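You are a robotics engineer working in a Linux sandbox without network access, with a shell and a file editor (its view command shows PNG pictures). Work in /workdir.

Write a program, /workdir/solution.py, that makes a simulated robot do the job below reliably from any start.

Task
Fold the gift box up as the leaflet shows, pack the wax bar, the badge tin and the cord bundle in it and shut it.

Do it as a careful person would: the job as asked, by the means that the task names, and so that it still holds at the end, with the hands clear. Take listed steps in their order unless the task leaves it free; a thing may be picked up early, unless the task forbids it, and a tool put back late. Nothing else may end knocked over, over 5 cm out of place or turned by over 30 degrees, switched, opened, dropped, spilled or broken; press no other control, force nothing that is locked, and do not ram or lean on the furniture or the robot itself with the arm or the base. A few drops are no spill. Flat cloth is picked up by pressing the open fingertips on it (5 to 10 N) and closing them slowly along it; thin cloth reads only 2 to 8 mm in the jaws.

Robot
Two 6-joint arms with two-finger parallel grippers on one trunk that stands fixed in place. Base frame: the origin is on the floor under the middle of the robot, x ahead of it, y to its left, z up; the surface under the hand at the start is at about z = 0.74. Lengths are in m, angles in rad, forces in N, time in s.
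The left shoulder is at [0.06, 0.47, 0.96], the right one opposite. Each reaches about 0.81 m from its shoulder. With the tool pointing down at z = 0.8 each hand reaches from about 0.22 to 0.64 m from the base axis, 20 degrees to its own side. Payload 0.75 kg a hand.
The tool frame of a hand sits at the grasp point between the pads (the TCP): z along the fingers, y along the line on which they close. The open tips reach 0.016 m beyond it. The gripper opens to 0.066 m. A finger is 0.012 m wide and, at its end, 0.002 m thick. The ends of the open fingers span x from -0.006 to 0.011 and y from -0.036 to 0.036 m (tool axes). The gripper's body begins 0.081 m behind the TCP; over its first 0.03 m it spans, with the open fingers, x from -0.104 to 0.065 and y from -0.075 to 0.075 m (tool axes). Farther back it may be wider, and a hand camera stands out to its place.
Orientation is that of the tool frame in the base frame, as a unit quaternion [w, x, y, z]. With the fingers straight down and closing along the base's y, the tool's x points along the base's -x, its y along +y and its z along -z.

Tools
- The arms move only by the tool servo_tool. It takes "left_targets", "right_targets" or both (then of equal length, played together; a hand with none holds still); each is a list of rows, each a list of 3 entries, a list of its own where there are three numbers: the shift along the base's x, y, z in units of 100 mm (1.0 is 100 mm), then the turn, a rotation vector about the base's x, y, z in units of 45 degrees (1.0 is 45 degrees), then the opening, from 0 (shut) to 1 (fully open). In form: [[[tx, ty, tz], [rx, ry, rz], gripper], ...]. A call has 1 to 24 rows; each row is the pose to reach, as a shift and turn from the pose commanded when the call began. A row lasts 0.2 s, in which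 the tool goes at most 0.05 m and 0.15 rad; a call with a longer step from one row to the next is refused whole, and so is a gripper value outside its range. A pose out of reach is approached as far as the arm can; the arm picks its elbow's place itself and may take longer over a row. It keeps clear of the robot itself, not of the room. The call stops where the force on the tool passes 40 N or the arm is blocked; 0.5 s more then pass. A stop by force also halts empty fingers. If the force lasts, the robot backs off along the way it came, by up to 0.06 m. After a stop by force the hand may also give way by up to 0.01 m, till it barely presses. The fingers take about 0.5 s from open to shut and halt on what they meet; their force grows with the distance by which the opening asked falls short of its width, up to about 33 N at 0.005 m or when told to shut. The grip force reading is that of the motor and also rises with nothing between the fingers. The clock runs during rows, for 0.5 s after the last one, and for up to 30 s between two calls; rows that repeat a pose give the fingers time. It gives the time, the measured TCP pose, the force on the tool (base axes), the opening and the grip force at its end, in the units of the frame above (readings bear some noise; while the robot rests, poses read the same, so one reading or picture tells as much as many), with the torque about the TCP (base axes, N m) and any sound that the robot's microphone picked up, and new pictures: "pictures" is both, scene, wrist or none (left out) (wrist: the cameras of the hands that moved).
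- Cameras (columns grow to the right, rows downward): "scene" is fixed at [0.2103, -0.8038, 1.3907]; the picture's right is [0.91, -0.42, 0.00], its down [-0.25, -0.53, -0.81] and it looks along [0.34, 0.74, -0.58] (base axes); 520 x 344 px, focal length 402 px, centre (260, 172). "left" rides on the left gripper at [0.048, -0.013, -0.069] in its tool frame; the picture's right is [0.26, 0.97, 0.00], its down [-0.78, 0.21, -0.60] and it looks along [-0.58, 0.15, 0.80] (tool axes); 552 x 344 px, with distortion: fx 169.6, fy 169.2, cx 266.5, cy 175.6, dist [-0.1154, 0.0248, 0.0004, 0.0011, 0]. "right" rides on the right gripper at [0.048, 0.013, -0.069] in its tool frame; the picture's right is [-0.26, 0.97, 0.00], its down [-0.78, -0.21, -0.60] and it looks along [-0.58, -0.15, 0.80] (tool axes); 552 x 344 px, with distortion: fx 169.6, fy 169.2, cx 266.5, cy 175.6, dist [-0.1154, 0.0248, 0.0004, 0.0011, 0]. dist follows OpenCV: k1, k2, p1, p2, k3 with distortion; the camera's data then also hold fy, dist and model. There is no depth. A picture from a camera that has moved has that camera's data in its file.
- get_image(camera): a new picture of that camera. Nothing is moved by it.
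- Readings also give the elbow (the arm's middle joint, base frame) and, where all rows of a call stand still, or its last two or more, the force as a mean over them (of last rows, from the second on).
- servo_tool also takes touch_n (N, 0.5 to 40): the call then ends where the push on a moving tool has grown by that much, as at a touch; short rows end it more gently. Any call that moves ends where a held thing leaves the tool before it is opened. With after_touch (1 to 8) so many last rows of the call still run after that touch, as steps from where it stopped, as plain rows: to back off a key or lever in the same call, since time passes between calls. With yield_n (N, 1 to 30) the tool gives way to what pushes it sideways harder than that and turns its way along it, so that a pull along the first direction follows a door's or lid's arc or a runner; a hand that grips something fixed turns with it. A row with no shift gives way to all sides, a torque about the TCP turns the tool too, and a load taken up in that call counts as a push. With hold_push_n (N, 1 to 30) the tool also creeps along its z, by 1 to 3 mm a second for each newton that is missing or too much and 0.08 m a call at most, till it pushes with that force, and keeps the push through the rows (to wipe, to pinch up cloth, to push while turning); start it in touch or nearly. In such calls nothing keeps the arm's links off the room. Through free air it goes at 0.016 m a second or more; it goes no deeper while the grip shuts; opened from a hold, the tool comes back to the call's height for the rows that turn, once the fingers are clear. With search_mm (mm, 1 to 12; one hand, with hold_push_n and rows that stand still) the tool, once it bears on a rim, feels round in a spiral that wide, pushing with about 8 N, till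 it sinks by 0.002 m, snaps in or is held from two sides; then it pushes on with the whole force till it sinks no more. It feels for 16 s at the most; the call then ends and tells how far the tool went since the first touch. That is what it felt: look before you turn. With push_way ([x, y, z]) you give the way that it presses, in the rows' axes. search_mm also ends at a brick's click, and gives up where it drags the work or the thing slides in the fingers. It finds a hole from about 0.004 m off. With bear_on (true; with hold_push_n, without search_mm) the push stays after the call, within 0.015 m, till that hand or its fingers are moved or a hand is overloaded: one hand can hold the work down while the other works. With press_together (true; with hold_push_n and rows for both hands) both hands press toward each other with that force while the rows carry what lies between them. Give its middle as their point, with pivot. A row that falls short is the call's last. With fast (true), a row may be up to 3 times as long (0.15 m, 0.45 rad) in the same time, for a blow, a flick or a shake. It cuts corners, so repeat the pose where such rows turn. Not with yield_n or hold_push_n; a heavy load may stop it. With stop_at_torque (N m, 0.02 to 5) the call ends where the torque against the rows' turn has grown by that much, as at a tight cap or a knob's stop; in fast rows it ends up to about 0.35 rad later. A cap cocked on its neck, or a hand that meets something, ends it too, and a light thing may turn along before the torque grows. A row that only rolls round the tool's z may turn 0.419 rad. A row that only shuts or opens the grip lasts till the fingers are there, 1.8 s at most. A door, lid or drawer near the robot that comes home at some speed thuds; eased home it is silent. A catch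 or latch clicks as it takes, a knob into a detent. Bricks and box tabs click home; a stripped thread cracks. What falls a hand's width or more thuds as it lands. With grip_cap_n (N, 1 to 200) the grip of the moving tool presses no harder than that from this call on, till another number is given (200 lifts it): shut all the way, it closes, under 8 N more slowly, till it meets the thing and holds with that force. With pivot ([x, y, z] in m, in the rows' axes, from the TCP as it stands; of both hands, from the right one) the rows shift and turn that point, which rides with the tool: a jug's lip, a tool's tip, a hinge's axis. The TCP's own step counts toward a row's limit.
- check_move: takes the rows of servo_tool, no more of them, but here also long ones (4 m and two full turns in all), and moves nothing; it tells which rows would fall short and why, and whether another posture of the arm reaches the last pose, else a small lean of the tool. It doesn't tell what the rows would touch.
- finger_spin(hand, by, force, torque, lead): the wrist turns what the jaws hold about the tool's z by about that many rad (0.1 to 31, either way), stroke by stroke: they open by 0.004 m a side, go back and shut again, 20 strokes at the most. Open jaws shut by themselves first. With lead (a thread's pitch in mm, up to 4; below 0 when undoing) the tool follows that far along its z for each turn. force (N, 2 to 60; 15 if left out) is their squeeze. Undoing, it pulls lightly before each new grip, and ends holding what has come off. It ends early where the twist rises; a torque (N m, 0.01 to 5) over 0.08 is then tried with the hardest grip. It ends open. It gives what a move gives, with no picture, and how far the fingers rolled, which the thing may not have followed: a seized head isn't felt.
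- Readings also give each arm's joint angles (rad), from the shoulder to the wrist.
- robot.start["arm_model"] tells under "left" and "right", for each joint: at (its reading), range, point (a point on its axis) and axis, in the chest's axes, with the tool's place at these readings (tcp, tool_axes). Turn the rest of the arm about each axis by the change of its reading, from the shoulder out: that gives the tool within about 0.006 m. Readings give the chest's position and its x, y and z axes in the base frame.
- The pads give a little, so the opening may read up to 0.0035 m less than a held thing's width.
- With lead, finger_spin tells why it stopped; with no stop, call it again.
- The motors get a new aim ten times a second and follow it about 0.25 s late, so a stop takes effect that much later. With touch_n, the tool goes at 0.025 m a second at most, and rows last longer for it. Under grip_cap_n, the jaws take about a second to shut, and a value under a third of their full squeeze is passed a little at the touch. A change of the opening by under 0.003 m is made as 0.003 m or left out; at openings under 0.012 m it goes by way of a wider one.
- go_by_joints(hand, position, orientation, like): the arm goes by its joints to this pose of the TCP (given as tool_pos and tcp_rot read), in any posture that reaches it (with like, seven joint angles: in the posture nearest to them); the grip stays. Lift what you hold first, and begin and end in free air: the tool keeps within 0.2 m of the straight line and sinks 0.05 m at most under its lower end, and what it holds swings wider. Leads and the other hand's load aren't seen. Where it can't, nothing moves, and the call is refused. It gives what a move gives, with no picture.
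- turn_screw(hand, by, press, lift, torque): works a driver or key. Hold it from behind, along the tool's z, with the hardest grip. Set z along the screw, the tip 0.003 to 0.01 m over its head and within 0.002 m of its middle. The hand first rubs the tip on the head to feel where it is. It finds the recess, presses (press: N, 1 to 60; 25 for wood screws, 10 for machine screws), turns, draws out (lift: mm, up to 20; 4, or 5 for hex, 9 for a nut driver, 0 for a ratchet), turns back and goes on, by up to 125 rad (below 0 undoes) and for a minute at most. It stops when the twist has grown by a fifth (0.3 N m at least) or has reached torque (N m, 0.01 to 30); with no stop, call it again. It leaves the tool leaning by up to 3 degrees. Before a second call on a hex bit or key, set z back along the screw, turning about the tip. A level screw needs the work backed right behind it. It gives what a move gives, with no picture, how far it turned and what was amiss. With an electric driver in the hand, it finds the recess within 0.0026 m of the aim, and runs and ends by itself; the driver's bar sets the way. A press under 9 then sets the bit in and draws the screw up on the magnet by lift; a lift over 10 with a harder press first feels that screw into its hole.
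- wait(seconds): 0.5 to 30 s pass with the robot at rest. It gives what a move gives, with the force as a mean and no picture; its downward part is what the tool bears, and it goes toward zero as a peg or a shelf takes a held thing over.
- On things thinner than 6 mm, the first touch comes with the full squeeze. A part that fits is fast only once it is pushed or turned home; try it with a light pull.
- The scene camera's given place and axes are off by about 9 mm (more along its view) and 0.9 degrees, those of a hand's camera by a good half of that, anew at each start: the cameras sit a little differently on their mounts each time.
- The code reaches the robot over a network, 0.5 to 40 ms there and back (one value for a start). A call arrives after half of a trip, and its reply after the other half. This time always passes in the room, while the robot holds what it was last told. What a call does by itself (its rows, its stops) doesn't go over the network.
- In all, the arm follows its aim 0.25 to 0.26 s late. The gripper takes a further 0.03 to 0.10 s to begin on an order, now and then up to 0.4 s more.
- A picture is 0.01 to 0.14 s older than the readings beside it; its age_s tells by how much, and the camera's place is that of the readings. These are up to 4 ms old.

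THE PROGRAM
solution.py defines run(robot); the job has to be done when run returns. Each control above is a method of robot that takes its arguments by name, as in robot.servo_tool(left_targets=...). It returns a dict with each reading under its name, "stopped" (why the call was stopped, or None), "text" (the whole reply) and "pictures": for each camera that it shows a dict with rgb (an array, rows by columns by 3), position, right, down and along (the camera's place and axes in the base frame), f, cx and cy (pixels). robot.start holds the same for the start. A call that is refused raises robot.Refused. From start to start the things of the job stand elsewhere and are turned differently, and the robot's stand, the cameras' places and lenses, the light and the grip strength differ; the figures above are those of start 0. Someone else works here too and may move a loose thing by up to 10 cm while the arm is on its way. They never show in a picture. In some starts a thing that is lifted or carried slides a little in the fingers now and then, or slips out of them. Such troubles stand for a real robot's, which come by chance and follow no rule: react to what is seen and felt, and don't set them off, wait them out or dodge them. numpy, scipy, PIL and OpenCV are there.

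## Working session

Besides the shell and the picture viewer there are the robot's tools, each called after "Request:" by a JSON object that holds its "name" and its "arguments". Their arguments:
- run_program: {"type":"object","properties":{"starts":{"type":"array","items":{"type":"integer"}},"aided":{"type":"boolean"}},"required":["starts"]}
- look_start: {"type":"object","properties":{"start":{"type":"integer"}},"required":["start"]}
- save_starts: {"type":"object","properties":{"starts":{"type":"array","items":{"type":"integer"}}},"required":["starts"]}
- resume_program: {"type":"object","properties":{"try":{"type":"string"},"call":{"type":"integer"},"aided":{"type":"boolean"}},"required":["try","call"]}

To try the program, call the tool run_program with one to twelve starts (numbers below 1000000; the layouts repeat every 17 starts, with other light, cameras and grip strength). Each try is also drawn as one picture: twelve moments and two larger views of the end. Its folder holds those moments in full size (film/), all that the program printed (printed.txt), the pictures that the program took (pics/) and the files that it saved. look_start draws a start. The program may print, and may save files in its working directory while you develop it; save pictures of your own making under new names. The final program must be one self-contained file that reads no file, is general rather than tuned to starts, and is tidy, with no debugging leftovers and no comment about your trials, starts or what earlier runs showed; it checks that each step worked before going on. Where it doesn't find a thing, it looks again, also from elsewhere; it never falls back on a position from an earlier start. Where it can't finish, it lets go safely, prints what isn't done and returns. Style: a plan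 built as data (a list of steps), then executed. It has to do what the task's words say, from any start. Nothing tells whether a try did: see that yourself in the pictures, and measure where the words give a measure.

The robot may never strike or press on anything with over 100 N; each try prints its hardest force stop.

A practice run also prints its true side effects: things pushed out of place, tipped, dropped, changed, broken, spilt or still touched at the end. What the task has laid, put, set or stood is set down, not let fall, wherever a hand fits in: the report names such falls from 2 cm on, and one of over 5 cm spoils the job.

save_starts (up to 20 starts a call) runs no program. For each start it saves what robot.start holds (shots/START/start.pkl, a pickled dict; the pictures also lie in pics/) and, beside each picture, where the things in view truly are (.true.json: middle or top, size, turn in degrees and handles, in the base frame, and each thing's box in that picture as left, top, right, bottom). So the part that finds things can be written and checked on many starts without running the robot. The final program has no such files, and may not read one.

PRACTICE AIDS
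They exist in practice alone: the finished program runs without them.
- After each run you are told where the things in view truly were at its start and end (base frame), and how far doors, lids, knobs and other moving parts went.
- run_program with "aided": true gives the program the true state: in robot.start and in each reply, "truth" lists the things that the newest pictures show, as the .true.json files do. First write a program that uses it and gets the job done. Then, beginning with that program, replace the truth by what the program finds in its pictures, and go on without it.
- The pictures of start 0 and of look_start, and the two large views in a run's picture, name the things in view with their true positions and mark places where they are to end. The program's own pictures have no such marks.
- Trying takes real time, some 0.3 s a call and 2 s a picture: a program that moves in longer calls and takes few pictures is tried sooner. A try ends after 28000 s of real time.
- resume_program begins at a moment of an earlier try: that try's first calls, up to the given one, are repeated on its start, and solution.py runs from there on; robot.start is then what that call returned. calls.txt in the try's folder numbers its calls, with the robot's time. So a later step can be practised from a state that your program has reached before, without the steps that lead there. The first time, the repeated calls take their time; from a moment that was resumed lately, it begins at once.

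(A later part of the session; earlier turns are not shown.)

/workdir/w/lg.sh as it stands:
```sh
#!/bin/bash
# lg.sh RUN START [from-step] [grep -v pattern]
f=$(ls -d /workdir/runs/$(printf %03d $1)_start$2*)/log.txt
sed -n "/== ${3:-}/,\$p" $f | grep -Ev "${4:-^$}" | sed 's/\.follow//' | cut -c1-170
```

```bash
cd /workdir; for r in 52_start2 53_start0 53_start8 53_start9 53_start11; do echo "--- $r"; w/lg.sh ${r%_start*} ${r#*start} shut | sed -n '/tuck_flap.travel/,/refind/p' | grep -v travel | cut -c1-170 | head -24; done
```

```text
--- 52_start2
#807 look s 178/1/3 moved[-1.4  4.2 -0.3] err[ 3.8 -2.   0.2] back=92(90) be+=89(90)
#807 look l 117/3/2 moved[1.2 0.7 0.1] err[ 4.9 -1.4  0.3] w+=90(88)
#808 1770s tuck_flap l [-1 -59 117] L50 e[-1.1 -0.2 -0.6] F[-1 0 4] w41.2/0 | 333,-6,-180 back=90.1 be-=89.6 lid=65.3 flap=73.9
#809 1773s tuck_flap r [0 111 97] L45 e[0.0 -0.9 -2.0] F[-5 -2 -3] w65.7/0 | 333,-6,-180 be+=89.6
#810 look r 94/1/4 moved[-0.6 -0.2 -0.2] err[ 4.4 -1.6  0.1] back=91(90) lid=65(66)
#811 1776s tuck_flap r [1 88 36] L45 e[1.5 0.7 -2.7] F[3 4 2] w65.7/0 | 333,-6,-180 
#812 1783s both l [-2 -50 100] L50 e[-2.0 1.1 -2.1] F[3 -7 3] w29.0/1 | 333,-3,180 back=90.5 lid=63.9 flap=120.0
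#812 1783s both r [-0 84 39] L45 e[-0.0 -2.8 0.2] F[3 5 1] w65.7/0 | 333,-3,180 
#813 1787s both l [-0 -55 69] L50 e[-0.5 0.6 -0.0] F[0 -2 3] w29.5/2 | 332,-2,180 lid=77.3 flap=120.8
#813 1787s both r [-0 83 39] L45 e[-0.1 -3.2 0.3] F[1 4 1] w65.7/0 | 332,-2,180 
#814 1788s both l [0 -56 67] L50 e[0.4 2.4 -1.2] F[-3 3 0] w29.5/3 | 332,-2,-180 lid=77.9 flap=119.5
#814 1788s both r [1 83 39] L45 e[0.7 -3.8 0.4] F[1 2 2] w65.7/0 | 332,-2,-180 
#815 1792s tuck_flap l [0 -72 69] L20 e[0.2 -0.1 -1.8] F[3 -4 2] w49.1/0 | 332,3,-179 back=86.8 lid=82.8 flap=92.4
#816 1794s press_lid l [4 -74 46] L20 e[3.6 0.1 -1.6] F[-0 2 3] w49.0/0 | 332,3,-179 back=87.8 lid=92.2 flap=87.6
#817 1795s press_lid l [4 -77 40] L19 e[4.4 -2.3 -4.9] F[-2 1 5] w49.1/1 | 332,3,-179 back=89.6 lid=92.9
#818 1808s wait l [4 -77 40] L19 e[4.3 -2.3 -5.2] F[1 -0 7] w49.3/1 | 332,3,-179 flap=87.1
#819 1809s press_lid r [-0 124 35] L45 e[-0.4 -2.0 -3.7] F[-3 -2 -3] w65.7/0 | 332,3,-179 
#820 1810s press_lid l [2 -75 54] L20 e[2.2 -0.5 -1.1] F[-0 -0 -3] w48.9/0 | 332,3,-179 back=87.5 flap=86.6
#821 1813s press_lid l [1 -73 183] L20 e[0.7 1.2 -2.1] F[-0 0 -3] w48.9/0 | 332,3,-179 
#824 1830s wait l [-1 -73 188] L20 e[-1.3 2.0 2.3] F[-1 2 -2] w48.9/0 | 332,3,-179 
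#825 refind ok moved[0.1 8.3 0.6] err[ 5.4 -2.3 -0.3] back=88(88) lid=90(93) flap=88(87)
--- 53_start0
#737 look s 189/0/1 moved[-0.3  1.9 -0.4] err[2.5 1.7 0.3] rim=80(86) inner=99(93) be+=89(90) be-=89(90)
#737 look l 121/4/1 moved[0.5 0.7 0.1] err[3.  2.4 0.4] rim=80(86) inner=99(93) back=92(90) lid=61(62) flap=70(70)
#738 1631s tuck_flap l [-1 -60 119] L50 e[-0.6 -1.8 -2.8] F[1 -1 2] w41.0/0 | 340,-27,-180 lid=63.4 flap=74.8
#739 1633s tuck_flap r [0 113 98] L45 e[0.1 1.0 -0.9] F[-4 -3 -3] w65.9/0 | 340,-27,-180 
#740 look r 92/2/4 moved[-0.4  0.2 -0. ] err[2.6 2.6 0.3] rim=80(86) inner=99(93) back=91(90) lid=64(64)
#741 1637s tuck_flap r [-1 89 39] L45 e[-0.6 2.0 0.1] F[3 3 2] w65.9/0 | 340,-27,-180 lid=63.9 flap=75.2
#742 1643s both l [-2 -52 102] L50 e[-1.8 -1.8 -3.0] F[3 -6 4] w29.5/1 | 339,-26,180 flap=111.1
#742 1643s both r [-1 85 40] L45 e[-1.5 -1.5 1.5] F[5 6 1] w65.9/0 | 339,-26,180 
#743 1647s both l [-0 -55 69] L50 e[-0.2 1.1 0.6] F[-1 -2 3] w29.5/2 | 339,-26,180 lid=77.3 flap=116.8
#743 1647s both r [-2 85 41] L46 e[-2.0 -1.7 1.8] F[3 5 2] w65.9/0 | 339,-26,180 
#744 1648s both l [1 -57 67] L50 e[1.2 1.3 -1.3] F[-2 4 0] w29.5/3 | 338,-24,-180 lid=78.3 flap=114.9
#744 1648s both r [-3 84 41] L46 e[-3.0 -2.2 2.2] F[-0 1 2] w65.9/0 | 338,-24,-180 
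#745 1652s tuck_flap l [-0 -74 68] L20 e[-0.0 -1.8 -2.9] F[2 -6 1] w50.8/0 | 339,-19,-180 back=86.7 lid=83.4 w+=92.8 flap=92.2
#746 1654s press_lid l [1 -76 44] L20 e[1.1 -1.8 -4.1] F[-0 -0 3] w50.4/0 | 339,-19,-180 back=87.6 lid=93.3 s+=89.4 flap=86.5
#747 1655s press_lid l [3 -78 40] L20 e[2.7 -3.2 -5.3] F[-1 1 6] w50.8/1 | 339,-19,-180 back=88.6 lid=93.8 flap=86.1
#748 1668s wait l [3 -78 40] L20 e[2.7 -3.3 -5.6] F[-1 1 8] w50.8/2 | 339,-19,-180 
#749 1669s press_lid r [1 127 38] L45 e[0.6 0.2 -1.3] F[-3 -2 -4] w65.9/0 | 339,-19,-180 
#750 1670s press_lid l [2 -76 52] L20 e[2.0 -1.5 -3.6] F[1 0 -4] w50.4/0 | 339,-19,-180 back=87.6
#751 1673s press_lid l [0 -75 183] L20 e[0.1 -0.4 -2.1] F[-0 1 -3] w50.4/0 | 339,-19,-180 
#754 1690s wait l [-1 -74 188] L20 e[-1.4 0.6 2.5] F[-1 1 -2] w50.4/0 | 339,-19,-180 
#755 refind ok moved[-0.3  7.8  0.2] err[3.3 2.4 0.6] rim=80(86) inner=99(94) back=87(88) lid=90(94) flap=88(86)
--- 53_start8
#767 look s 182/1/1 moved[-0.2  1.2 -0. ] err[ 1.6 -3.6 -0.6] back=91(90) be+=89(90) be-=89(90)
#767 look l 118/1/3 moved[0.8 1.2 0.1] err[ 2.4 -2.4 -0.5] lid=62(63)
#768 1693s tuck_flap l [0 -59 118] L50 e[0.3 0.1 -1.2] F[-1 0 2] w41.0/0 | 341,-21,-179 back=90.1 be-=89.6 lid=64.7 flap=74.8
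#769 1695s tuck_flap r [0 111 100] L45 e[0.1 -0.5 0.8] F[-5 -3 -3] w65.8/0 | 341,-21,-179 be+=89.6
#770 look r 95/3/5 moved[-1.   0.1 -0.1] err[ 1.4 -2.3 -0.6] back=91(90) lid=65(65)
#771 1698s tuck_flap r [1 89 39] L45 e[1.1 1.6 -0.5] F[4 3 3] w65.8/0 | 341,-21,-179 
#772 1705s both l [-1 -50 100] L50 e[-1.2 0.5 -1.6] F[3 -7 3] w27.4/2 | 341,-18,-180 back=90.5 lid=63.9 flap=119.1
#772 1705s both r [-1 84 41] L46 e[-1.2 -2.2 1.9] F[2 5 2] w65.8/0 | 341,-18,-180 
#773 1709s both l [-0 -56 70] L50 e[-0.1 0.0 1.3] F[-1 -2 3] w28.2/1 | 340,-18,-179 lid=76.9 flap=120.0
#773 1709s both r [-2 84 41] L46 e[-1.6 -2.7 2.1] F[4 6 0] w65.8/0 | 340,-18,-179 
#774 1710s both l [1 -58 69] L50 e[0.7 1.1 0.1] F[-4 4 -1] w28.3/3 | 340,-17,-179 lid=77.7 flap=118.0
#774 1710s both r [-3 83 41] L46 e[-2.7 -3.2 1.5] F[1 1 2] w65.8/0 | 340,-17,-179 
#775 1714s tuck_flap l [0 -71 70] L20 e[0.3 0.6 -0.5] F[4 -4 1] w49.9/0 | 340,-10,-178 back=86.6 lid=82.0 flap=92.4
#776 1716s press_lid l [1 -75 46] L20 e[0.8 -0.6 -1.6] F[-1 2 4] w49.9/0 | 340,-10,-178 s+=89.2 back=87.5 w+=94.4 lid=92.2 flap=87.5
#777 1717s press_lid l [2 -77 40] L20 e[2.2 -2.9 -5.6] F[-1 2 6] w49.9/0 | 340,-10,-178 back=89.0 lid=93.5 flap=86.5
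#778 1729s wait l [2 -77 40] L20 e[2.2 -2.7 -5.8] F[-0 1 7] w50.2/1 | 340,-10,-178 s+=89.7
#779 1730s press_lid r [0 127 38] L45 e[0.1 0.3 -1.0] F[-4 -2 -4] w65.8/0 | 340,-10,-178 
#780 1732s press_lid l [1 -76 53] L20 e[1.3 -1.7 -2.6] F[1 -0 -3] w49.8/0 | 340,-10,-178 back=87.6 lid=94.0 flap=85.8
#781 1735s press_lid l [2 -75 183] L20 e[1.6 -0.5 -1.9] F[1 0 -4] w49.8/0 | 340,-10,-178 
#784 1752s wait l [-0 -74 189] L21 e[-0.3 1.0 3.6] F[-1 2 -2] w49.8/0 | 340,-10,-178 
#785 refind ok moved[0.7 9.4 0.9] err[ 3.1 -3.9 -0.7] back=87(88) lid=90(94) flap=88(86) be+=89(90)
--- 53_start9
#748 look s 239/0/2 moved[-0.4  0.1 -0.1] err[-5.9 -2.   0.4] be+=89(90) be-=89(90)
#748 look l 114/2/6 moved[ 0.4  4.3 -0. ] err[-5.5  2.3  0.4] back=91(90) lid=60(60) flap=68(70)
#749 1636s tuck_flap l [-1 -58 122] L50 e[-0.7 -1.0 -3.1] F[-2 0 2] w41.0/0 | 345,-25,175 lid=61.3 flap=75.6
#750 1638s tuck_flap r [-0 111 99] L45 e[-0.5 -0.4 -0.4] F[-4 -3 -2] w65.7/0 | 345,-25,175 flap=76.0
#751 look r 95/2/3 moved[-0.   0.4 -0.1] err[-5.5  2.7  1.3] back=91(90) flap=73(76)
#752 1641s tuck_flap r [1 88 41] L45 e[1.0 0.7 2.0] F[3 3 3] w65.7/0 | 345,-25,175 flap=76.8
#753 1648s both l [-0 -49 103] L50 e[-0.3 0.1 -4.5] F[3 -5 2] w28.3/1 | 345,-21,176 lid=62.4 flap=119.1
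#753 1648s both r [-2 83 44] L46 e[-2.1 -3.2 4.8] F[1 4 1] w65.7/0 | 345,-21,176 
#754 1651s both l [-0 -55 70] L50 e[-0.2 0.7 1.0] F[1 -3 4] w28.9/2 | 346,-21,176 lid=76.7 flap=120.2
#754 1651s both r [-2 83 44] L46 e[-2.3 -3.7 5.1] F[1 5 1] w65.7/0 | 346,-21,176 
#755 1653s both l [2 -57 67] L50 e[2.2 1.6 -1.1] F[-4 4 -2] w29.0/3 | 344,-20,176 s+=88.7 lid=77.9 flap=119.2
#755 1653s both r [-1 82 44] L46 e[-1.3 -4.6 5.3] F[-0 -0 2] w65.7/0 | 344,-20,176 
#756 1657s tuck_flap l [1 -74 68] L19 e[1.1 -1.8 -2.8] F[4 -4 1] w49.4/0 | 345,-14,177 back=86.7 w+=96.6 lid=83.1 flap=92.3
#757 1659s press_lid l [3 -75 46] L20 e[2.6 -0.4 -1.8] F[-1 2 4] w49.4/0 | 345,-14,177 s+=89.2 back=87.9 lid=91.6 flap=88.1
#758 1660s press_lid l [4 -78 39] L19 e[3.6 -3.1 -6.0] F[-0 2 5] w49.7/2 | 345,-14,177 back=89.8 lid=92.7 flap=87.5
#759 1672s wait l [4 -78 39] L20 e[3.5 -3.1 -6.2] F[-1 2 6] w49.9/2 | 345,-14,177 
#760 1673s press_lid r [1 125 39] L45 e[0.7 -1.3 0.4] F[-3 -2 -4] w65.7/0 | 345,-14,177 
#761 1675s press_lid l [3 -77 52] L20 e[2.7 -2.6 -3.8] F[1 -1 -5] w49.1/0 | 345,-14,177 back=87.6 flap=86.7
#762 1678s press_lid l [-2 -77 184] L20 e[-1.6 -1.9 -1.6] F[1 -0 -4] w49.1/0 | 345,-14,177 
#765 1695s wait l [-2 -75 189] L20 e[-2.2 -0.3 3.9] F[-1 1 -2] w49.1/0 | 345,-14,177 
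#766 refind ok moved[ 1.6 10.4  1. ] err[-4.   2.1  0.3] back=86(88) lid=89(93) flap=88(87) be+=89(90)
--- 53_start11
#872 look s 171/0/5 moved[-0.6  6.3 -0.5] err[-3.2 -4.7 -0.3] back=91(90) lid=58(58) be+=88(89) be-=88(90)
#872 look l 93/4/2 moved[0.1 2.2 0.1] err[-3.1 -2.5 -0.2] flap=69(69)
#873 1882s tuck_flap l [0 -57 127] L50 e[0.1 -1.9 -2.6] F[0 -1 3] w43.7/0 | 345,-16,-179 lid=58.9 flap=77.8
#874 1885s tuck_flap r [-0 113 95] L45 e[-0.3 1.4 -4.1] F[-5 -3 -3] w65.9/0 | 345,-16,-179 be+=89.8 flap=78.5
#875 look r 90/2/4 moved[-0.3  0.2 -0.1] err[-3.4 -2.2 -0.3] back=91(90) flap=74(78)
#876 1888s tuck_flap r [-0 87 40] L45 e[-0.0 -0.1 1.2] F[4 3 2] w65.9/0 | 345,-16,-179 
#877 1894s both l [2 -51 107] L49 e[1.9 -3.4 -5.0] F[3 -6 3] w29.2/1 | 344,-15,-180 lid=61.7 flap=109.9
#877 1894s both r [-3 84 41] L45 e[-3.3 -2.2 2.1] F[-0 4 -0] w65.9/0 | 344,-15,-180 
#878 1897s both l [1 -55 69] L50 e[0.9 1.1 -0.1] F[1 -2 4] w29.4/2 | 344,-15,-180 lid=77.5 flap=117.4
#878 1897s both r [-3 84 41] L45 e[-3.4 -2.3 2.2] F[-1 5 0] w65.9/0 | 344,-15,-180 
#879 1899s both l [1 -57 68] L50 e[0.8 1.9 -0.9] F[-3 3 1] w29.7/2 | 344,-14,-180 lid=78.1 flap=114.5
#879 1899s both r [-3 84 41] L45 e[-2.5 -2.4 2.1] F[2 1 1] w65.9/0 | 344,-14,-180 
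#880 1903s tuck_flap l [3 -74 67] L20 e[2.6 -2.2 -4.0] F[4 -5 3] w49.4/1 | 344,1,-178 back=86.8 w+=93.3 lid=83.4 flap=92.2
#881 1905s press_lid l [0 -70 63] L21 e[0.3 4.9 15.6] F[5 -6 23] w48.9/0 | 346,-2,-178 front=90.6 lid=85.1
#882 1906s press_lid r [-1 128 36] L45 e[-0.6 1.6 -3.4] F[-5 -3 -5] w65.9/0 | 346,-2,-178 
#883 1908s press_lid l [-0 -71 63] L21 e[-0.4 3.7 5.6] F[-2 3 -2] w49.1/0 | 347,-3,-178 front=89.5 flap=91.8
#884 1911s press_lid l [1 -78 185] L20 e[1.2 -3.6 -2.8] F[0 -0 -3] w49.1/0 | 347,-3,-178 
#887 1928s wait l [-1 -77 191] L20 e[-1.2 -2.0 3.1] F[-1 1 -2] w49.1/0 | 347,-3,-178 
#888 refind ok moved[ 3.  13.1  1.4] err[-2.5 -2.2  0.1] back=87(87) lid=84(85) flap=79(92)
#899 look s 164/0/28 REJECTED moved[0. 0. 0.] err[-2.5 -2.2  0.1] back=90(87) lid=62(85) flap=79(92)
#899 look l 143/8/28 REJECTED moved[0. 0. 0.] err[-2.5 -2.2  0.1] back=90(87) lid=62(85) flap=79(92)
#900 refind ok moved[-1.4  1.9 -0.1] err[-3.9 -0.3 -0. ] back=91(87) lid=82(85) flap=60(92) be+=89(90)
#930 look s 178/1/31 REJECTED moved[0. 0. 0.] err[-5.6 -5.   0.5] lid=62(90) flap=65(90)
#930 look l 151/20/26 REJECTED moved[0. 0. 0.] err[-5.6 -5.   0.5] lid=62(90) flap=65(90)
```

```bash
cd /workdir; cat w/acts.py | head -40; python3 w/acts.py 53 1 10 11 | grep -E "^(---|sides|wings|flap|topack)" | cut -c1-1100
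```

```text
"""acts.py RUN START... : one line per step with the sequence of actions and resulting true angles"""
import re,sys,glob
for s in sys.argv[2:]:
    f=glob.glob(f'/workdir/runs/{int(sys.argv[1]):03d}_start{s}/log.txt')+glob.glob(f'/workdir/runs/{int(sys.argv[1]):03d}_start{s}_*/log.txt')
    print('---',s); seq=[]; last=None; t=0; t0=0; ch={}; box=''
    def flush():
        global ch
        if last: seq.append(last+(':'+box if last in('carry','drag') else '')+(('('+','.join(f'{k}{v}' for k,v in ch.items())+')') if ch else ''))
        ch={}
    name=None
    for l in open(f[0]):
        if l.startswith(('==','END')):
            flush(); last=None
            if name and seq: print(f'{name} {t-t0}s',' '.join(seq)[:700])
            name=l.split()[1]; seq=[]; t0=t; continue
        if re.match('[a-z]',l): flush(); last=None; seq.append('!!'+l.split(': ',1)[-1][:45].strip()); continue
        m=re.match(r'#\d+ (\d+)s (\w+)\S* .*\| (\S+)(.*)',l)
        if not m: continue
        t=int(m[1]); a=m[2].replace('_box','').replace('look_at_flap','L')
        if a in('wait','park','level_by_feel','let_go','hold_down','tuck_ears','both','carry_out','lower'): a=last
        if a!=last: flush(); last=a
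        box=m[3]; ch.update({k:round(float(v)) for k,v in re.findall(r'([a-z+-]+)=(-?[\d.]+)',m[4]) if k[:2] not in('fe','be') or a=='turn_ear' and float(v)>40})
        if 'click' in l: ch['CLICK']=''
--- 1
sides 822s drag:445,-476,-161 L pry(s+20) L pry(s+27) !!the right arm halted: stopped in row 2 (right L bend(s+69) L squash(s+89) L carry:357,-326,162(s+90) L pry L pry L pry(s-15,s+89) L pry(s-16) L pry(s-16) L pry(s-16) L pry(s-15) L drag:349,-322,159 L pry(s-16) L pry(s-16) L pry(s-16) L pry(s-16) L pry(s-16) L pry(s-16) L drag:344,-322,158 L pry(s-24) !!the side- does not stay up L drag:480,-315,150 L squash(s+95) L carry:344,-324,161(s+90) L pry(s-30) L bend(s-69) L squash(s-88) L
--- 10
sides 502s L pry(s+21) L pry(s+30) L bend(s+68) L squash(s+89) L carry:331,-327,162 L pry(s-15) L pry(s-17) L pry(s-26) !!the right arm halted: stopped in row 2 (right L drag:441,-313,157 carry:475,-317,157 L squash(s+94) L carry:335,-323,162(s+89) L pry(s-26) L pry(s-26) L bend(s-69) L squash(s-92) L
wings 427s carry:293,-21,180 L pry(w-18) !!the right arm halted: stopped in row 9 (right L pry(w-29) L carry:293,-19,180 L bend(w-70) L squash(w-97) L drag:392,-36,-172 L pry(w+26) carry:479,-57,180 L pry(w+36) L bend(w+69) carry:477,-50,-180 L squash(w+92,w-92) L
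flap 132s L pry(flap22) L pry(flap32) L bend(flap70) L
topack 73s carry:399,4,-177 drag:349,36,172 carry:326,-9,180(back-1) drag:328,36,178
--- 11
sides 516s drag:451,-277,-172 L pry(s+20) L pry(s+28) L bend(s+68) L squash(s+88) L carry:341,-328,162(s+88) L pry(s-12) L pry(s-24) !!the right arm halted: stopped in row 9 (right L drag:442,-316,157 carry:486,-320,156(s+88) L squash(s+92) L carry:343,-329,162(s+90) L pry(s-25) L bend(s+90,s-70) L squash(s-78) L squash(s-94) L
wings 544s carry:299,-22,-180 L pry(w-6) L pry(w-22) !!the right arm halted: stopped in row 9 (right carry:303,-20,-180 L pry(w-34) L bend(w-71) carry:301,-21,-180 L squash(w-97) L drag:372,-38,-169 carry:485,-49,-180 L pry(w+23) L pry recognise pry(w+33) L carry:486,-51,-180 L bend(w+70) L squash(w+84,w-90) L carry:487,-50,-179 L squash(w+94) L
flap 133s L pry(flap22) L pry(flap30) L bend(flap70) L
topack 32s carry:367,23,-178 drag:342,38,178
```

```bash
cd /workdir; sed -n '/== sides/,/== clear/p' runs/053_start1/log.txt | sed 's/\.follow//' | cut -c1-150 | awk '/carry_box/{c++} c>=1' | sed -n '8,75p'
```

```text
#108 look r 93/4/10 moved[-4.9 -0.6  0.3] err[-7.5  0.3  1. ] s+=92(88)
#109 240s carry_box.travel r [76 -0 81] L0 e[-0.2 -0.2 0.6] F[-5 -2 -2] w50.4/0 | 407,-399,179 
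#110 look r 119/4/6 moved[-2.  -0.7  0.2] err[-9.5 -0.3  1.3] s+=93(88)
#111 242s carry_box r [79 1 24] L0 e[2.5 0.8 -1.9] F[-1 -0 1] w50.4/0 | 407,-399,179 
#112 243s carry_box r [79 1 22] L1 e[2.9 0.9 -3.0] F[-1 -1 3] w1.8/31 | 400,-398,-180 
#113 244s carry_box r [105 -48 25] L0 e[0.5 1.3 0.2] F[-4 -0 -4] w1.8/31 | 374,-362,171 tilt1 z2 
#114 247s carry_box r [76 -0 82] L0 e[-0.8 -0.0 2.0] F[1 1 -3] w50.4/0 | 374,-362,171 
#115 look s 154/13/1 moved[1.3 1.5 0.4] err[-4.4  1.   0.4] s+=93(88)
#115 look r 95/14/9 moved[-5.1 -0.1  0.3] err[-9.5  0.9  0.7] s+=94(88)
#116 249s carry_box.travel r [80 2 80] L0 e[3.2 1.7 -0.2] F[-4 -2 -1] w50.4/0 | 374,-362,171 
#117 look r 98/3/2 moved[ 0.8 -1.2 -0. ] err[-8.7 -0.2  0.7] s+=93(88)
#118 251s carry_box r [79 1 25] L0 e[2.0 0.9 -0.5] F[-0 -2 3] w50.4/0 | 374,-362,171 
#119 252s carry_box r [79 2 24] L0 e[2.2 1.6 -1.5] F[-0 0 3] w1.8/31 | 369,-361,172 
#120 254s carry_box r [94 -44 24] L0 e[-1.5 2.0 -0.2] F[2 5 4] w1.8/31 | 357,-326,162 s+=90
#121 256s carry_box r [75 -0 79] L0 e[-1.9 -0.4 -0.7] F[1 1 -3] w49.7/0 | 357,-326,162 
#122 look s 190/4/3 moved[-1.1 -2.3  0.8] err[-8.1 -2.6  0.8] s+=93(89)
#122 look r 111/4/5 moved[-1.6  1.1  0. ] err[-9.7 -1.6  0.8] s+=94(89)
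#124 266s look_at_flap.travel r [-85 2 80] L0 e[-0.8 1.9 0.3] F[5 3 1] w65.9/0 | 357,-326,162 
#125 look r 85/1/6 moved[ 1.  -0.8 -0.3] err[-8.7 -2.4  0.5] s+=94(89)
#126 268s pry r [-95 0 10] L4 e[2.5 0.2 -1.1] F[0 -0 2] w65.9/0 | 357,-326,162 
#127 look r 81/3/3 moved[ 0.6  0.3 -0.2] err[-8.1 -2.1  0.3] s+=94(89)
#128 270s pry.approach r [-99 -2 7] L3 e[-1.8 -2.0 1.7] F[-0 -0 1] w65.9/0 | 357,-326,162 
#129 272s pry.approach r [-98 -0 4] L4 e[-0.3 -0.2 -1.2] F[1 0 2] w65.9/0 | 357,-326,162 
#130 274s pry.press r [-97 1 -1] L4 e[0.2 0.6 -3.0] F[-1 -2 16] w65.9/0 | 357,-326,162 
#131 274s pry.press r [-97 1 -1] L4 e[0.0 0.7 -3.2] F[-1 -1 22] w65.9/0 | 357,-326,162 
#132 275s level_by_feel r [-98 1 -1] L3 e[-0.2 0.6 -2.4] F[-5 -3 26] w65.9/0 | 357,-326,162 
#133 276s level_by_feel r [-97 1 -1] L3 e[0.2 0.8 -2.6] F[-9 -5 16] w65.9/0 | 357,-326,162 
#134 276s level_by_feel r [-97 1 -1] L3 e[0.7 0.8 -2.7] F[-10 -5 14] w65.2/0 | 357,-326,162 
#135 277s pry.bear r [-97 1 -1] L3 e[0.9 1.0 -2.8] F[-8 -5 19] w65.2/0 | 357,-326,162 
#136 278s pry.bear r [-96 1 -1] L3 e[1.1 1.2 -2.8] F[-8 -5 21] w64.8/0 | 357,-326,162 
#137 279s pry.bear r [-96 1 -1] L3 e[1.1 1.2 -2.8] F[-10 -7 25] w64.8/0 | 357,-326,162 
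#138 280s pry r [-96 1 -1] L3 e[0.2 1.4 -2.7] F[-12 -5 25] w64.4/14 | 357,-326,162 
#139 284s pry r [-87 5 4] L10 e[8.0 4.9 -4.9] F[-5 -3 28] w51.8/0 | 350,-326,161 
#140 285s pry r [-87 5 5] L10 e[7.8 5.4 -4.4] F[-3 0 10] w54.4/0 | 350,-326,161 
#141 287s pry r [-94 1 69] L11 e[1.1 1.2 -0.8] F[-0 1 -4] w65.5/0 | 348,-325,162 
#142 288s look_at_flap.travel r [-83 1 78] L0 e[1.4 1.3 -1.8] F[6 2 0] w65.5/0 | 348,-325,162 
#143 look r 80/1/2 moved[-8.3 -0.1 -0.2] err[-7.4 -3.1  0.1] s+=94(89) s-=-1(0)
#144 290s pry r [-96 2 10] L4 e[1.4 1.6 -0.7] F[-0 -1 2] w65.5/0 | 348,-325,162 
#145 look r 82/3/1 moved[ 0.   0.5 -0.1] err[-7.4 -2.7  0. ] s+=93(89)
#146 293s pry.approach r [-95 3 3] L4 e[2.4 3.1 -1.5] F[2 1 2] w65.5/0 | 348,-325,162 
#147 295s pry.approach r [-99 -0 6] L3 e[-2.0 -0.4 0.8] F[-2 -0 2] w65.5/0 | 348,-325,162 
#148 296s pry.approach r [-98 1 5] L4 e[-0.3 1.3 0.3] F[-2 -1 2] w65.5/0 | 348,-325,162 
#149 298s pry.press r [-96 3 -1] L4 e[2.0 2.7 -2.9] F[-2 -1 18] w65.2/0 | 348,-325,162 
#150 298s pry.press r [-96 3 -1] L4 e[1.8 2.7 -3.2] F[-2 -1 24] w65.2/0 | 348,-325,162 
#151 299s level_by_feel r [-95 3 -1] L4 e[0.3 2.7 -2.0] F[-4 -2 17] w65.5/0 | 348,-325,162 
#152 300s level_by_feel r [-95 3 -1] L3 e[0.5 2.8 -2.3] F[-5 -2 13] w65.9/0 | 348,-325,162 
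#153 301s level_by_feel r [-95 3 -1] L3 e[0.5 2.9 -2.7] F[-6 -3 14] w65.5/0 | 348,-325,162 
#154 302s pry.bear r [-95 3 -1] L3 e[0.6 2.9 -2.7] F[-9 -3 19] w65.5/0 | 348,-325,162 
#155 302s pry.bear r [-95 3 -1] L3 e[0.6 2.9 -2.7] F[-10 -4 21] w65.5/0 | 348,-325,162 
#156 303s pry.bear r [-95 3 -1] L3 e[0.8 3.1 -2.7] F[-7 -2 25] w65.5/0 | 348,-325,162 
#157 309s pry r [-94 3 -1] L3 e[0.6 3.3 -2.9] F[-8 -3 23] w65.2/14 | 347,-325,162 
#158 312s pry r [-87 5 5] L10 e[6.8 4.8 -5.0] F[-7 -5 22] w51.8/0 | 345,-325,161 
#159 313s pry.bear r [-87 5 5] L10 e[7.3 4.6 -5.0] F[-7 -4 22] w51.1/0 | 345,-325,161 
#160 314s pry r [-87 5 5] L10 e[7.0 4.5 -4.5] F[-5 -3 6] w52.2/0 | 345,-325,161 
#161 316s pry r [-95 -2 70] L11 e[-1.1 -1.7 0.6] F[1 0 -4] w65.9/0 | 342,-324,162 
#162 317s look_at_flap.travel r [-84 -3 82] L0 e[0.7 -3.0 1.7] F[5 2 0] w65.9/0 | 342,-324,162 
#163 look r 81/1/1 moved[-4.7  2.2 -0.3] err[-6.1 -1.5 -0.3] s+=93(89) s-=-2(0)
#164 320s pry r [-97 -0 11] L4 e[0.2 -0.5 0.5] F[-1 -1 2] w65.9/0 | 342,-324,162 
#165 look r 80/1/1 moved[-1.  -0.  -0.1] err[-7.1 -1.6 -0.3] s+=93(89)
#166 322s pry.approach r [-97 0 5] L4 e[0.3 0.4 0.6] F[-1 -2 2] w65.9/0 | 342,-324,162 
#167 324s pry.press r [-96 2 -1] L4 e[1.6 1.6 -3.0] F[-1 -2 18] w65.5/0 | 342,-324,162 
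#168 324s pry.press r [-96 2 -1] L4 e[1.5 1.7 -3.1] F[0 -2 22] w65.5/0 | 342,-324,162 
#169 325s level_by_feel r [-96 2 -1] L4 e[0.1 1.6 -1.9] F[-5 -2 17] w65.9/0 | 342,-324,162 
#170 326s level_by_feel r [-96 2 -1] L3 e[0.3 1.8 -2.4] F[-6 -2 11] w65.9/0 | 342,-324,162 
#171 326s level_by_feel r [-95 2 -1] L3 e[0.6 2.0 -2.6] F[-7 -3 13] w65.9/0 | 342,-324,161 
#172 327s pry.bear r [-95 2 -1] L3 e[0.6 2.0 -2.5] F[-9 -4 15] w65.5/0 | 342,-324,161 
#173 328s pry.bear r [-95 2 -1] L3 e[0.8 2.2 -2.5] F[-9 -4 23] w65.5/0 | 342,-324,161 
#174 334s pry r [-94 2 -1] L3 e[0.8 2.3 -2.7] F[-8 -3 23] w65.2/13 | 342,-324,161 
```

```bash
cd /workdir; sed -n '/== sides/,/== clear/p' runs/053_start1/log.txt | sed 's/\.follow//' | cut -c1-150 | sed -n '/^#174/,/^#250/p' | grep -v "bear"; python3 w/acts.py 53 0 6 7 8 9 | grep -E "^(---|sides|wings)" | cut -c1-400;  python3 w/acts.py 52 0 1 2 3 5 6 | grep -E "^(---|sides|wings)" | cut -c1-400
```

```text
#174 334s pry r [-94 2 -1] L3 e[0.8 2.3 -2.7] F[-8 -3 23] w65.2/13 | 342,-324,161 
#175 337s pry r [-92 4 6] L10 e[2.2 4.0 -3.8] F[-10 -7 21] w63.0/14 | 340,-323,161 s-=16
#177 344s wait r [-91 5 6] L10 e[3.1 4.7 -3.5] F[-9 -5 24] w63.0/14 | 339,-323,161 
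#178 346s pry r [-91 5 10] L18 e[2.4 4.9 -4.0] F[-8 -5 27] w61.9/14 | 339,-323,161 s-=26
#179 351s wait r [-90 5 10] L18 e[2.8 5.0 -4.1] F[-8 -6 25] w61.9/13 | 338,-323,161 
#180 354s pry r [-89 5 14] L26 e[1.8 5.0 -4.0] F[-7 -1 27] w60.8/13 | 338,-323,161 s-=36
#181 359s wait r [-84 7 11] L26 e[6.4 6.6 -7.2] F[-4 -1 24] w49.0/0 | 333,-322,160 s+=89 s-=15
#182 361s pry r [-84 7 12] L26 e[6.6 6.6 -5.8] F[-2 0 6] w50.8/0 | 331,-322,161 
#183 363s pry r [-91 -1 77] L27 e[-0.4 -1.4 -0.8] F[2 1 -4] w65.9/0 | 329,-321,161 
#184 365s look_at_flap.travel r [-86 -1 80] L0 e[-1.0 -1.1 -0.3] F[4 4 1] w65.9/0 | 329,-321,161 
#185 look r 77/2/4 moved[-12.4   3.8  -0.7] err[-6.5 -0.8  0. ] s+=93(89) s-=13(15)
#186 367s pry r [-99 -0 20] L0 e[-0.5 -0.4 0.7] F[-2 -1 2] w65.9/0 | 329,-321,161 
#187 look r 79/1/1 moved[-0.4  0.1  0. ] err[-6.9 -0.7  0. ] s+=92(89)
#188 369s pry.approach r [-99 1 8] L0 e[-0.8 0.7 1.3] F[-1 -0 2] w65.9/0 | 329,-321,161 
#189 371s pry.approach r [-99 1 7] L0 e[-0.3 0.7 0.3] F[-1 -1 2] w65.9/0 | 329,-321,161 
#190 372s pry.press r [-96 2 0] L0 e[2.0 2.5 -2.7] F[-3 -2 20] w65.9/0 | 329,-321,161 
#191 373s pry.press r [-96 3 0] L0 e[2.1 2.6 -2.8] F[-3 -2 22] w65.5/0 | 329,-320,161 
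#193 375s pry r [-94 3 0] L0 e[0.7 3.2 -2.6] F[-7 -2 16] w54.7/10 | 324,-320,161 s-=17
#194 378s pry r [-91 5 5] L9 e[3.0 5.2 -3.8] F[-8 -3 12] w52.9/4 | 322,-319,160 s-=28
#198 381s pry r [-91 6 5] L9 e[3.1 5.6 -3.4] F[-4 -1 8] w55.4/0 | 320,-319,161 s-=22
#199 383s pry r [-92 -1 67] L10 e[1.3 -0.6 -1.9] F[0 -0 -4] w65.9/0 | 318,-318,161 s-=16
#200 384s look_at_flap.travel r [-84 0 79] L0 e[0.3 0.4 -0.8] F[5 3 0] w65.9/0 | 318,-318,161 
#201 look r 79/1/2 moved[-10.1   2.4  -0.1] err[-6.1 -1.3 -0. ] s+=92(89) s-=14(16)
#202 387s pry r [-99 -1 22] L0 e[-0.8 -0.9 1.3] F[-0 -3 2] w65.9/0 | 318,-318,161 
#203 look r 78/1/1 moved[-0.2  0.3 -0. ] err[-6.3 -1.1 -0.1] s+=92(89)
#204 389s pry.approach r [-98 -0 8] L0 e[0.3 -0.0 1.4] F[-1 -1 2] w65.9/0 | 318,-318,161 
#205 390s pry.press r [-95 3 1] L0 e[3.0 2.8 -2.5] F[-2 -2 22] w65.5/0 | 318,-318,161 
#207 393s pry r [-93 3 1] L0 e[0.8 3.2 -2.2] F[-7 -3 11] w55.4/9 | 314,-317,161 s-=19
#208 395s pry r [-90 5 5] L9 e[3.2 5.2 -3.5] F[-6 -4 8] w53.3/3 | 311,-317,160 s-=30
#213 399s pry r [-89 6 5] L9 e[3.7 5.7 -3.4] F[-5 -2 10] w55.4/0 | 309,-317,160 s-=26
#214 401s pry r [-91 0 68] L10 e[1.3 0.1 -1.3] F[0 1 -4] w65.9/0 | 307,-316,161 be+=-15 s-=16
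#215 402s look_at_flap.travel r [-84 1 81] L0 e[0.4 0.5 1.5] F[5 3 0] w65.9/0 | 307,-316,161 
#216 look r 79/1/2 moved[-10.3   2.   -0.3] err[-5.6 -1.  -0.4] s+=92(89)
#217 405s pry r [-97 0 19] L0 e[1.0 0.1 -1.6] F[-1 -1 2] w65.9/0 | 307,-316,161 
#218 look r 82/1/1 moved[ 0.1  0.8 -0.1] err[-5.5 -0.3 -0.4] 
#219 407s pry.approach r [-97 1 6] L0 e[0.5 1.1 -1.1] F[-2 -1 2] w65.9/0 | 307,-316,161 
#220 409s pry.approach r [-97 1 7] L0 e[0.4 1.3 0.4] F[-1 -1 2] w65.9/0 | 307,-316,161 
#221 410s pry.press r [-96 3 1] L0 e[1.9 2.9 -2.4] F[-2 -1 21] w65.5/0 | 307,-316,161 
#222 411s pry.press r [-96 3 1] L1 e[2.1 3.0 -2.5] F[-2 -0 22] w65.2/0 | 307,-316,161 
#223 412s pry r [-93 3 1] L0 e[1.4 3.5 -2.1] F[-4 -1 10] w52.9/5 | 302,-314,160 be+=-8 s-=18
#224 414s pry r [-91 3 1] L1 e[2.8 3.4 -1.9] F[-4 -2 3] w55.4/0 | 301,-313,160 be+=-7 s-=16
#225 415s pry r [-95 -1 63] L0 e[-0.6 -1.3 -0.1] F[0 1 -4] w65.9/0 | 300,-313,161 
#226 416s look_at_flap.travel r [-95 -2 69] L0 e[-1.3 -1.8 0.3] F[-0 0 -3] w65.9/0 | 300,-313,161 
#227 417s look_at_flap.travel r [-85 -0 81] L0 e[-0.9 -0.4 1.0] F[-4 -2 -2] w65.9/0 | 300,-313,161 
#228 look r 81/0/1 moved[-5.8  4.   0.1] err[-4.3  0.8 -0.3] be+=-16(-7)
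#229 419s pry r [-96 1 20] L0 e[2.3 1.1 -0.6] F[-1 -1 2] w65.9/0 | 300,-313,161 
#230 look r 81/1/0 moved[ 0.1 -0.3 -0. ] err[-4.3  0.5 -0.3] be+=-16(-7)
#231 422s pry.approach r [-96 1 6] L0 e[2.3 1.4 -0.7] F[-1 -1 2] w65.9/0 | 300,-313,161 
#232 423s pry.approach r [-97 2 6] L0 e[0.5 1.6 -0.5] F[0 1 2] w65.9/0 | 301,-313,161 
#233 425s pry.approach r [-98 -0 7] L0 e[0.1 -0.1 0.0] F[-1 -1 2] w65.9/0 | 301,-313,161 be+=-8
#234 426s pry.press r [-95 2 1] L0 e[2.7 2.3 -1.9] F[-0 0 17] w65.5/0 | 301,-313,161 
#235 427s pry.press r [-95 2 1] L0 e[2.7 2.3 -2.0] F[-4 -4 21] w65.5/0 | 301,-313,161 
#236 428s pry.press r [-95 2 1] L0 e[2.8 2.3 -2.0] F[-3 -2 24] w65.2/0 | 301,-313,161 
#237 429s pry r [-94 3 1] L0 e[0.3 2.6 -1.9] F[-7 -2 14] w56.9/12 | 298,-312,161 be+=-4 s-=18
#238 432s pry r [-91 4 6] L9 e[1.8 4.3 -3.0] F[-7 -4 12] w54.0/3 | 295,-311,160 be+=-1 s-=29
#242 436s pry r [-89 5 6] L9 e[4.0 5.1 -2.5] F[-4 -1 10] w57.6/2 | 291,-311,161 be+=3 s-=15
#243 438s pry r [-95 -4 71] L11 e[-1.7 -4.1 2.7] F[1 0 -3] w65.5/0 | 292,-310,161 be+=1
#244 439s look_at_flap.travel r [-86 -2 81] L1 e[-1.7 -1.9 1.4] F[4 3 -1] w65.5/0 | 292,-310,161 
#245 look r 78/0/1 moved[-7.8  3.1  0.9] err[-4.1  0.6  0.6] be+=-16(0) s-=13(15)
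#246 444s drag_box.travel r [-0 -1 75] L0 e[-0.1 -0.7 1.7] F[-4 -3 -3] w65.5/0 | 292,-310,161 
#247 look r 120/0/2 moved[ 0.6 -1.3  0.2] err[-3.4 -0.6  0.8] be+=-16(0) s-=15(15)
#248 446s drag_box r [0 1 10] L0 e[0.0 1.1 0.7] F[-2 -1 1] w65.5/0 | 292,-310,161 
#249 447s drag_box.press r [1 3 1] L0 e[1.4 3.2 -1.5] F[-1 -0 13] w65.2/0 | 292,-310,161 
#250 449s drag_box r [-58 -3 2] L1 e[-1.2 -2.6 -0.9] F[7 3 13] w65.5/0 | 348,-322,159 be+=-4
--- 0
sides 383s drag:482,-532,21 L pry(s-19) L pry(s-26) L bend(s-68) L squash(s-88) L carry:474,-423,150(s-88) L pry(s+10) L pry(s+27) L bend(s+69) L squash(s+89) L
wings 432s carry:296,-51,179 L pry(w-15) L pry(w-26) L carry:295,-56,180 L pry(w-26) L bend(w+1,w-70) carry:296,-53,180 L squash(w-99) L carry:481,-56,180 L pry(w+24) L pry(w+33) L carry:482,-58,179 L bend(w+70) L squash(w+93,w-93) L
--- 6
sides 438s L drag:478,-311,-167 L pry(s+21) L drag:480,-502,-163 L pry(s+22) L bend(s+68) L squash(s+88) L carry:350,-329,162(s+88) L pry(s-8) L pry(s-22) L pry(s-29) L bend(s+87,s-70) L squash(s-89) L
--- 7
sides 423s drag:480,-302,158 L pry(s+19) L pry(s+25) L pry(s+33) L bend(s+69) drag:482,-321,152 L squash(s+89) L carry:340,-324,162 L pry(s-16) L pry(s-25) L pry(s-25) L bend(s-69) L squash(s-90) L
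--- 8
sides 434s drag:427,-380,-138 L pry(s+3) L pry(s+21) L pry(s+28) L bend(s+69) L squash(s+90) L carry:353,-319,163(s+89) L pry(s-18) L pry(s-26) L pry(s-25) L bend(s-68) L squash(s-88) L
wings 439s carry:297,-17,-179 L pry(w-13) L pry(w-32) L carry:295,-17,-180 L bend(w+1,w-70) L squash(w-99) L drag:384,-33,-172 carry:479,-48,-180 L pry(w+23) L pry(w+33) L carry:481,-48,-179 L bend(w+70) L squash(w+95,w-89) L carry:483,-48,-180 L
--- 9
sides 404s drag:458,-465,-154 L pry(s+10) L pry(s+28) L bend(s+69) L squash(s+91) L carry:353,-323,163(s+90) L pry(s-13) L pry(s-29) L bend(s-69) L squash(s-93) L
wings 411s drag:311,-32,175 L pry(w-8) L carry:303,-24,179 L pry(w-29) L bend(w-70) carry:301,-25,180 L squash(w-100) L drag:384,-46,-170 carry:485,-55,180 L pry(w+25) L pry(w+35) L carry:489,-57,180 L bend(w+70) L squash(w+97,w-91) L
--- 0
sides 418s drag:473,-534,20 L pry(s-11) L pry(s-26) L pry(s-33) L bend(s-70) L squash(s-88) L carry:466,-423,150(s-88) L pry(s+11) L pry(s+28) L bend(s+70) L squash(s+90) L
wings 1309s drag:311,-47,176 L pry(w-5) L pry(w-24) L pry(w-32) L carry:316,-40,180(s-90) L bend L bend L bend L bend L carry:323,-40,180(s-91) L bend L bend L bend L bend L carry:324,-40,180 L bend L bend !!the wing- does not stay up L bend L bend L bend L carry:324,-39,180 L bend L bend L bend L bend L bend L carry:324,-39,180 L bend L bend L bend L bend L bend L carry:324,-40,180 !!the wing- do
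--- 1
sides 568s drag:482,-481,-162 L pry(s+19) L pry(s+27) L bend(s+68) L squash(s+88) L carry:355,-451,164(s+88) drag:339,-446,162 L pry L pry L pry(s-19) L pry(s-20) L pry(s-20) L pry(s-20) L pry(s-20) L drag:323,-407,171 L pry(s-19) L drag:346,-407,175 carry:353,-405,165(s+88) L bend(s-69) L squash(s-94) L
--- 2
sides 424s drag:432,-186,-179 L pry(s+10) L pry(s+27) L bend(s+69) L squash(s+88) L carry:349,-222,166(s+88) drag:325,-226,167 L pry(s-5) L pry(s-22) L pry(s-30) L bend(s+87,s-70) L squash(s-88) L
wings 528s carry:310,-37,-180 L pry(w-13) L pry(w-32,s+89) L bend(w-42) L bend(w-46) carry:310,-33,180 L bend(w-70) L squash(w-97) L drag:380,-37,-169 carry:472,-35,180 L pry(w+24) L pry(w+33) L carry:477,-36,-180 L bend(w+68) L squash(w+71,w-92) L carry:476,-37,-180 L squash(w+88) L
--- 3
sides 406s drag:467,-206,-169 L pry(s+19) L pry(s+27) L bend(s+68) drag:469,-224,-171 L squash(s+88) L carry:361,-225,165(s+88) L pry L pry(s-10) L pry(s-26) L bend(s-70) L squash(s-89) L
--- 5
sides 416s drag:463,-233,-164 L pry(s+19) L pry(s+27) L bend(s+69) L squash(s+89) L carry:355,-227,165 L pry(s-19) drag:327,-230,165 L pry(s-27) L bend(s-70) L squash(s-89) L
--- 6
sides 762s L pry(s+20) L drag:474,-482,-162 L pry(s+22) L pry(s+32) L bend(s+68) L squash(s+89) L carry:348,-453,165 drag:325,-453,162 L pry(s-4) L drag:332,-461,167 !!the box does not move L drag:413,-384,176 carry:479,-298,176 L squash(s+93) L carry:415,-307,170(s+89) drag:325,-320,174 L pry(s-22) L pry(s-22) L pry(s-23) L pry(s-33) L bend(s-70) drag:296,-318,174 L squash(s-90) L
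```

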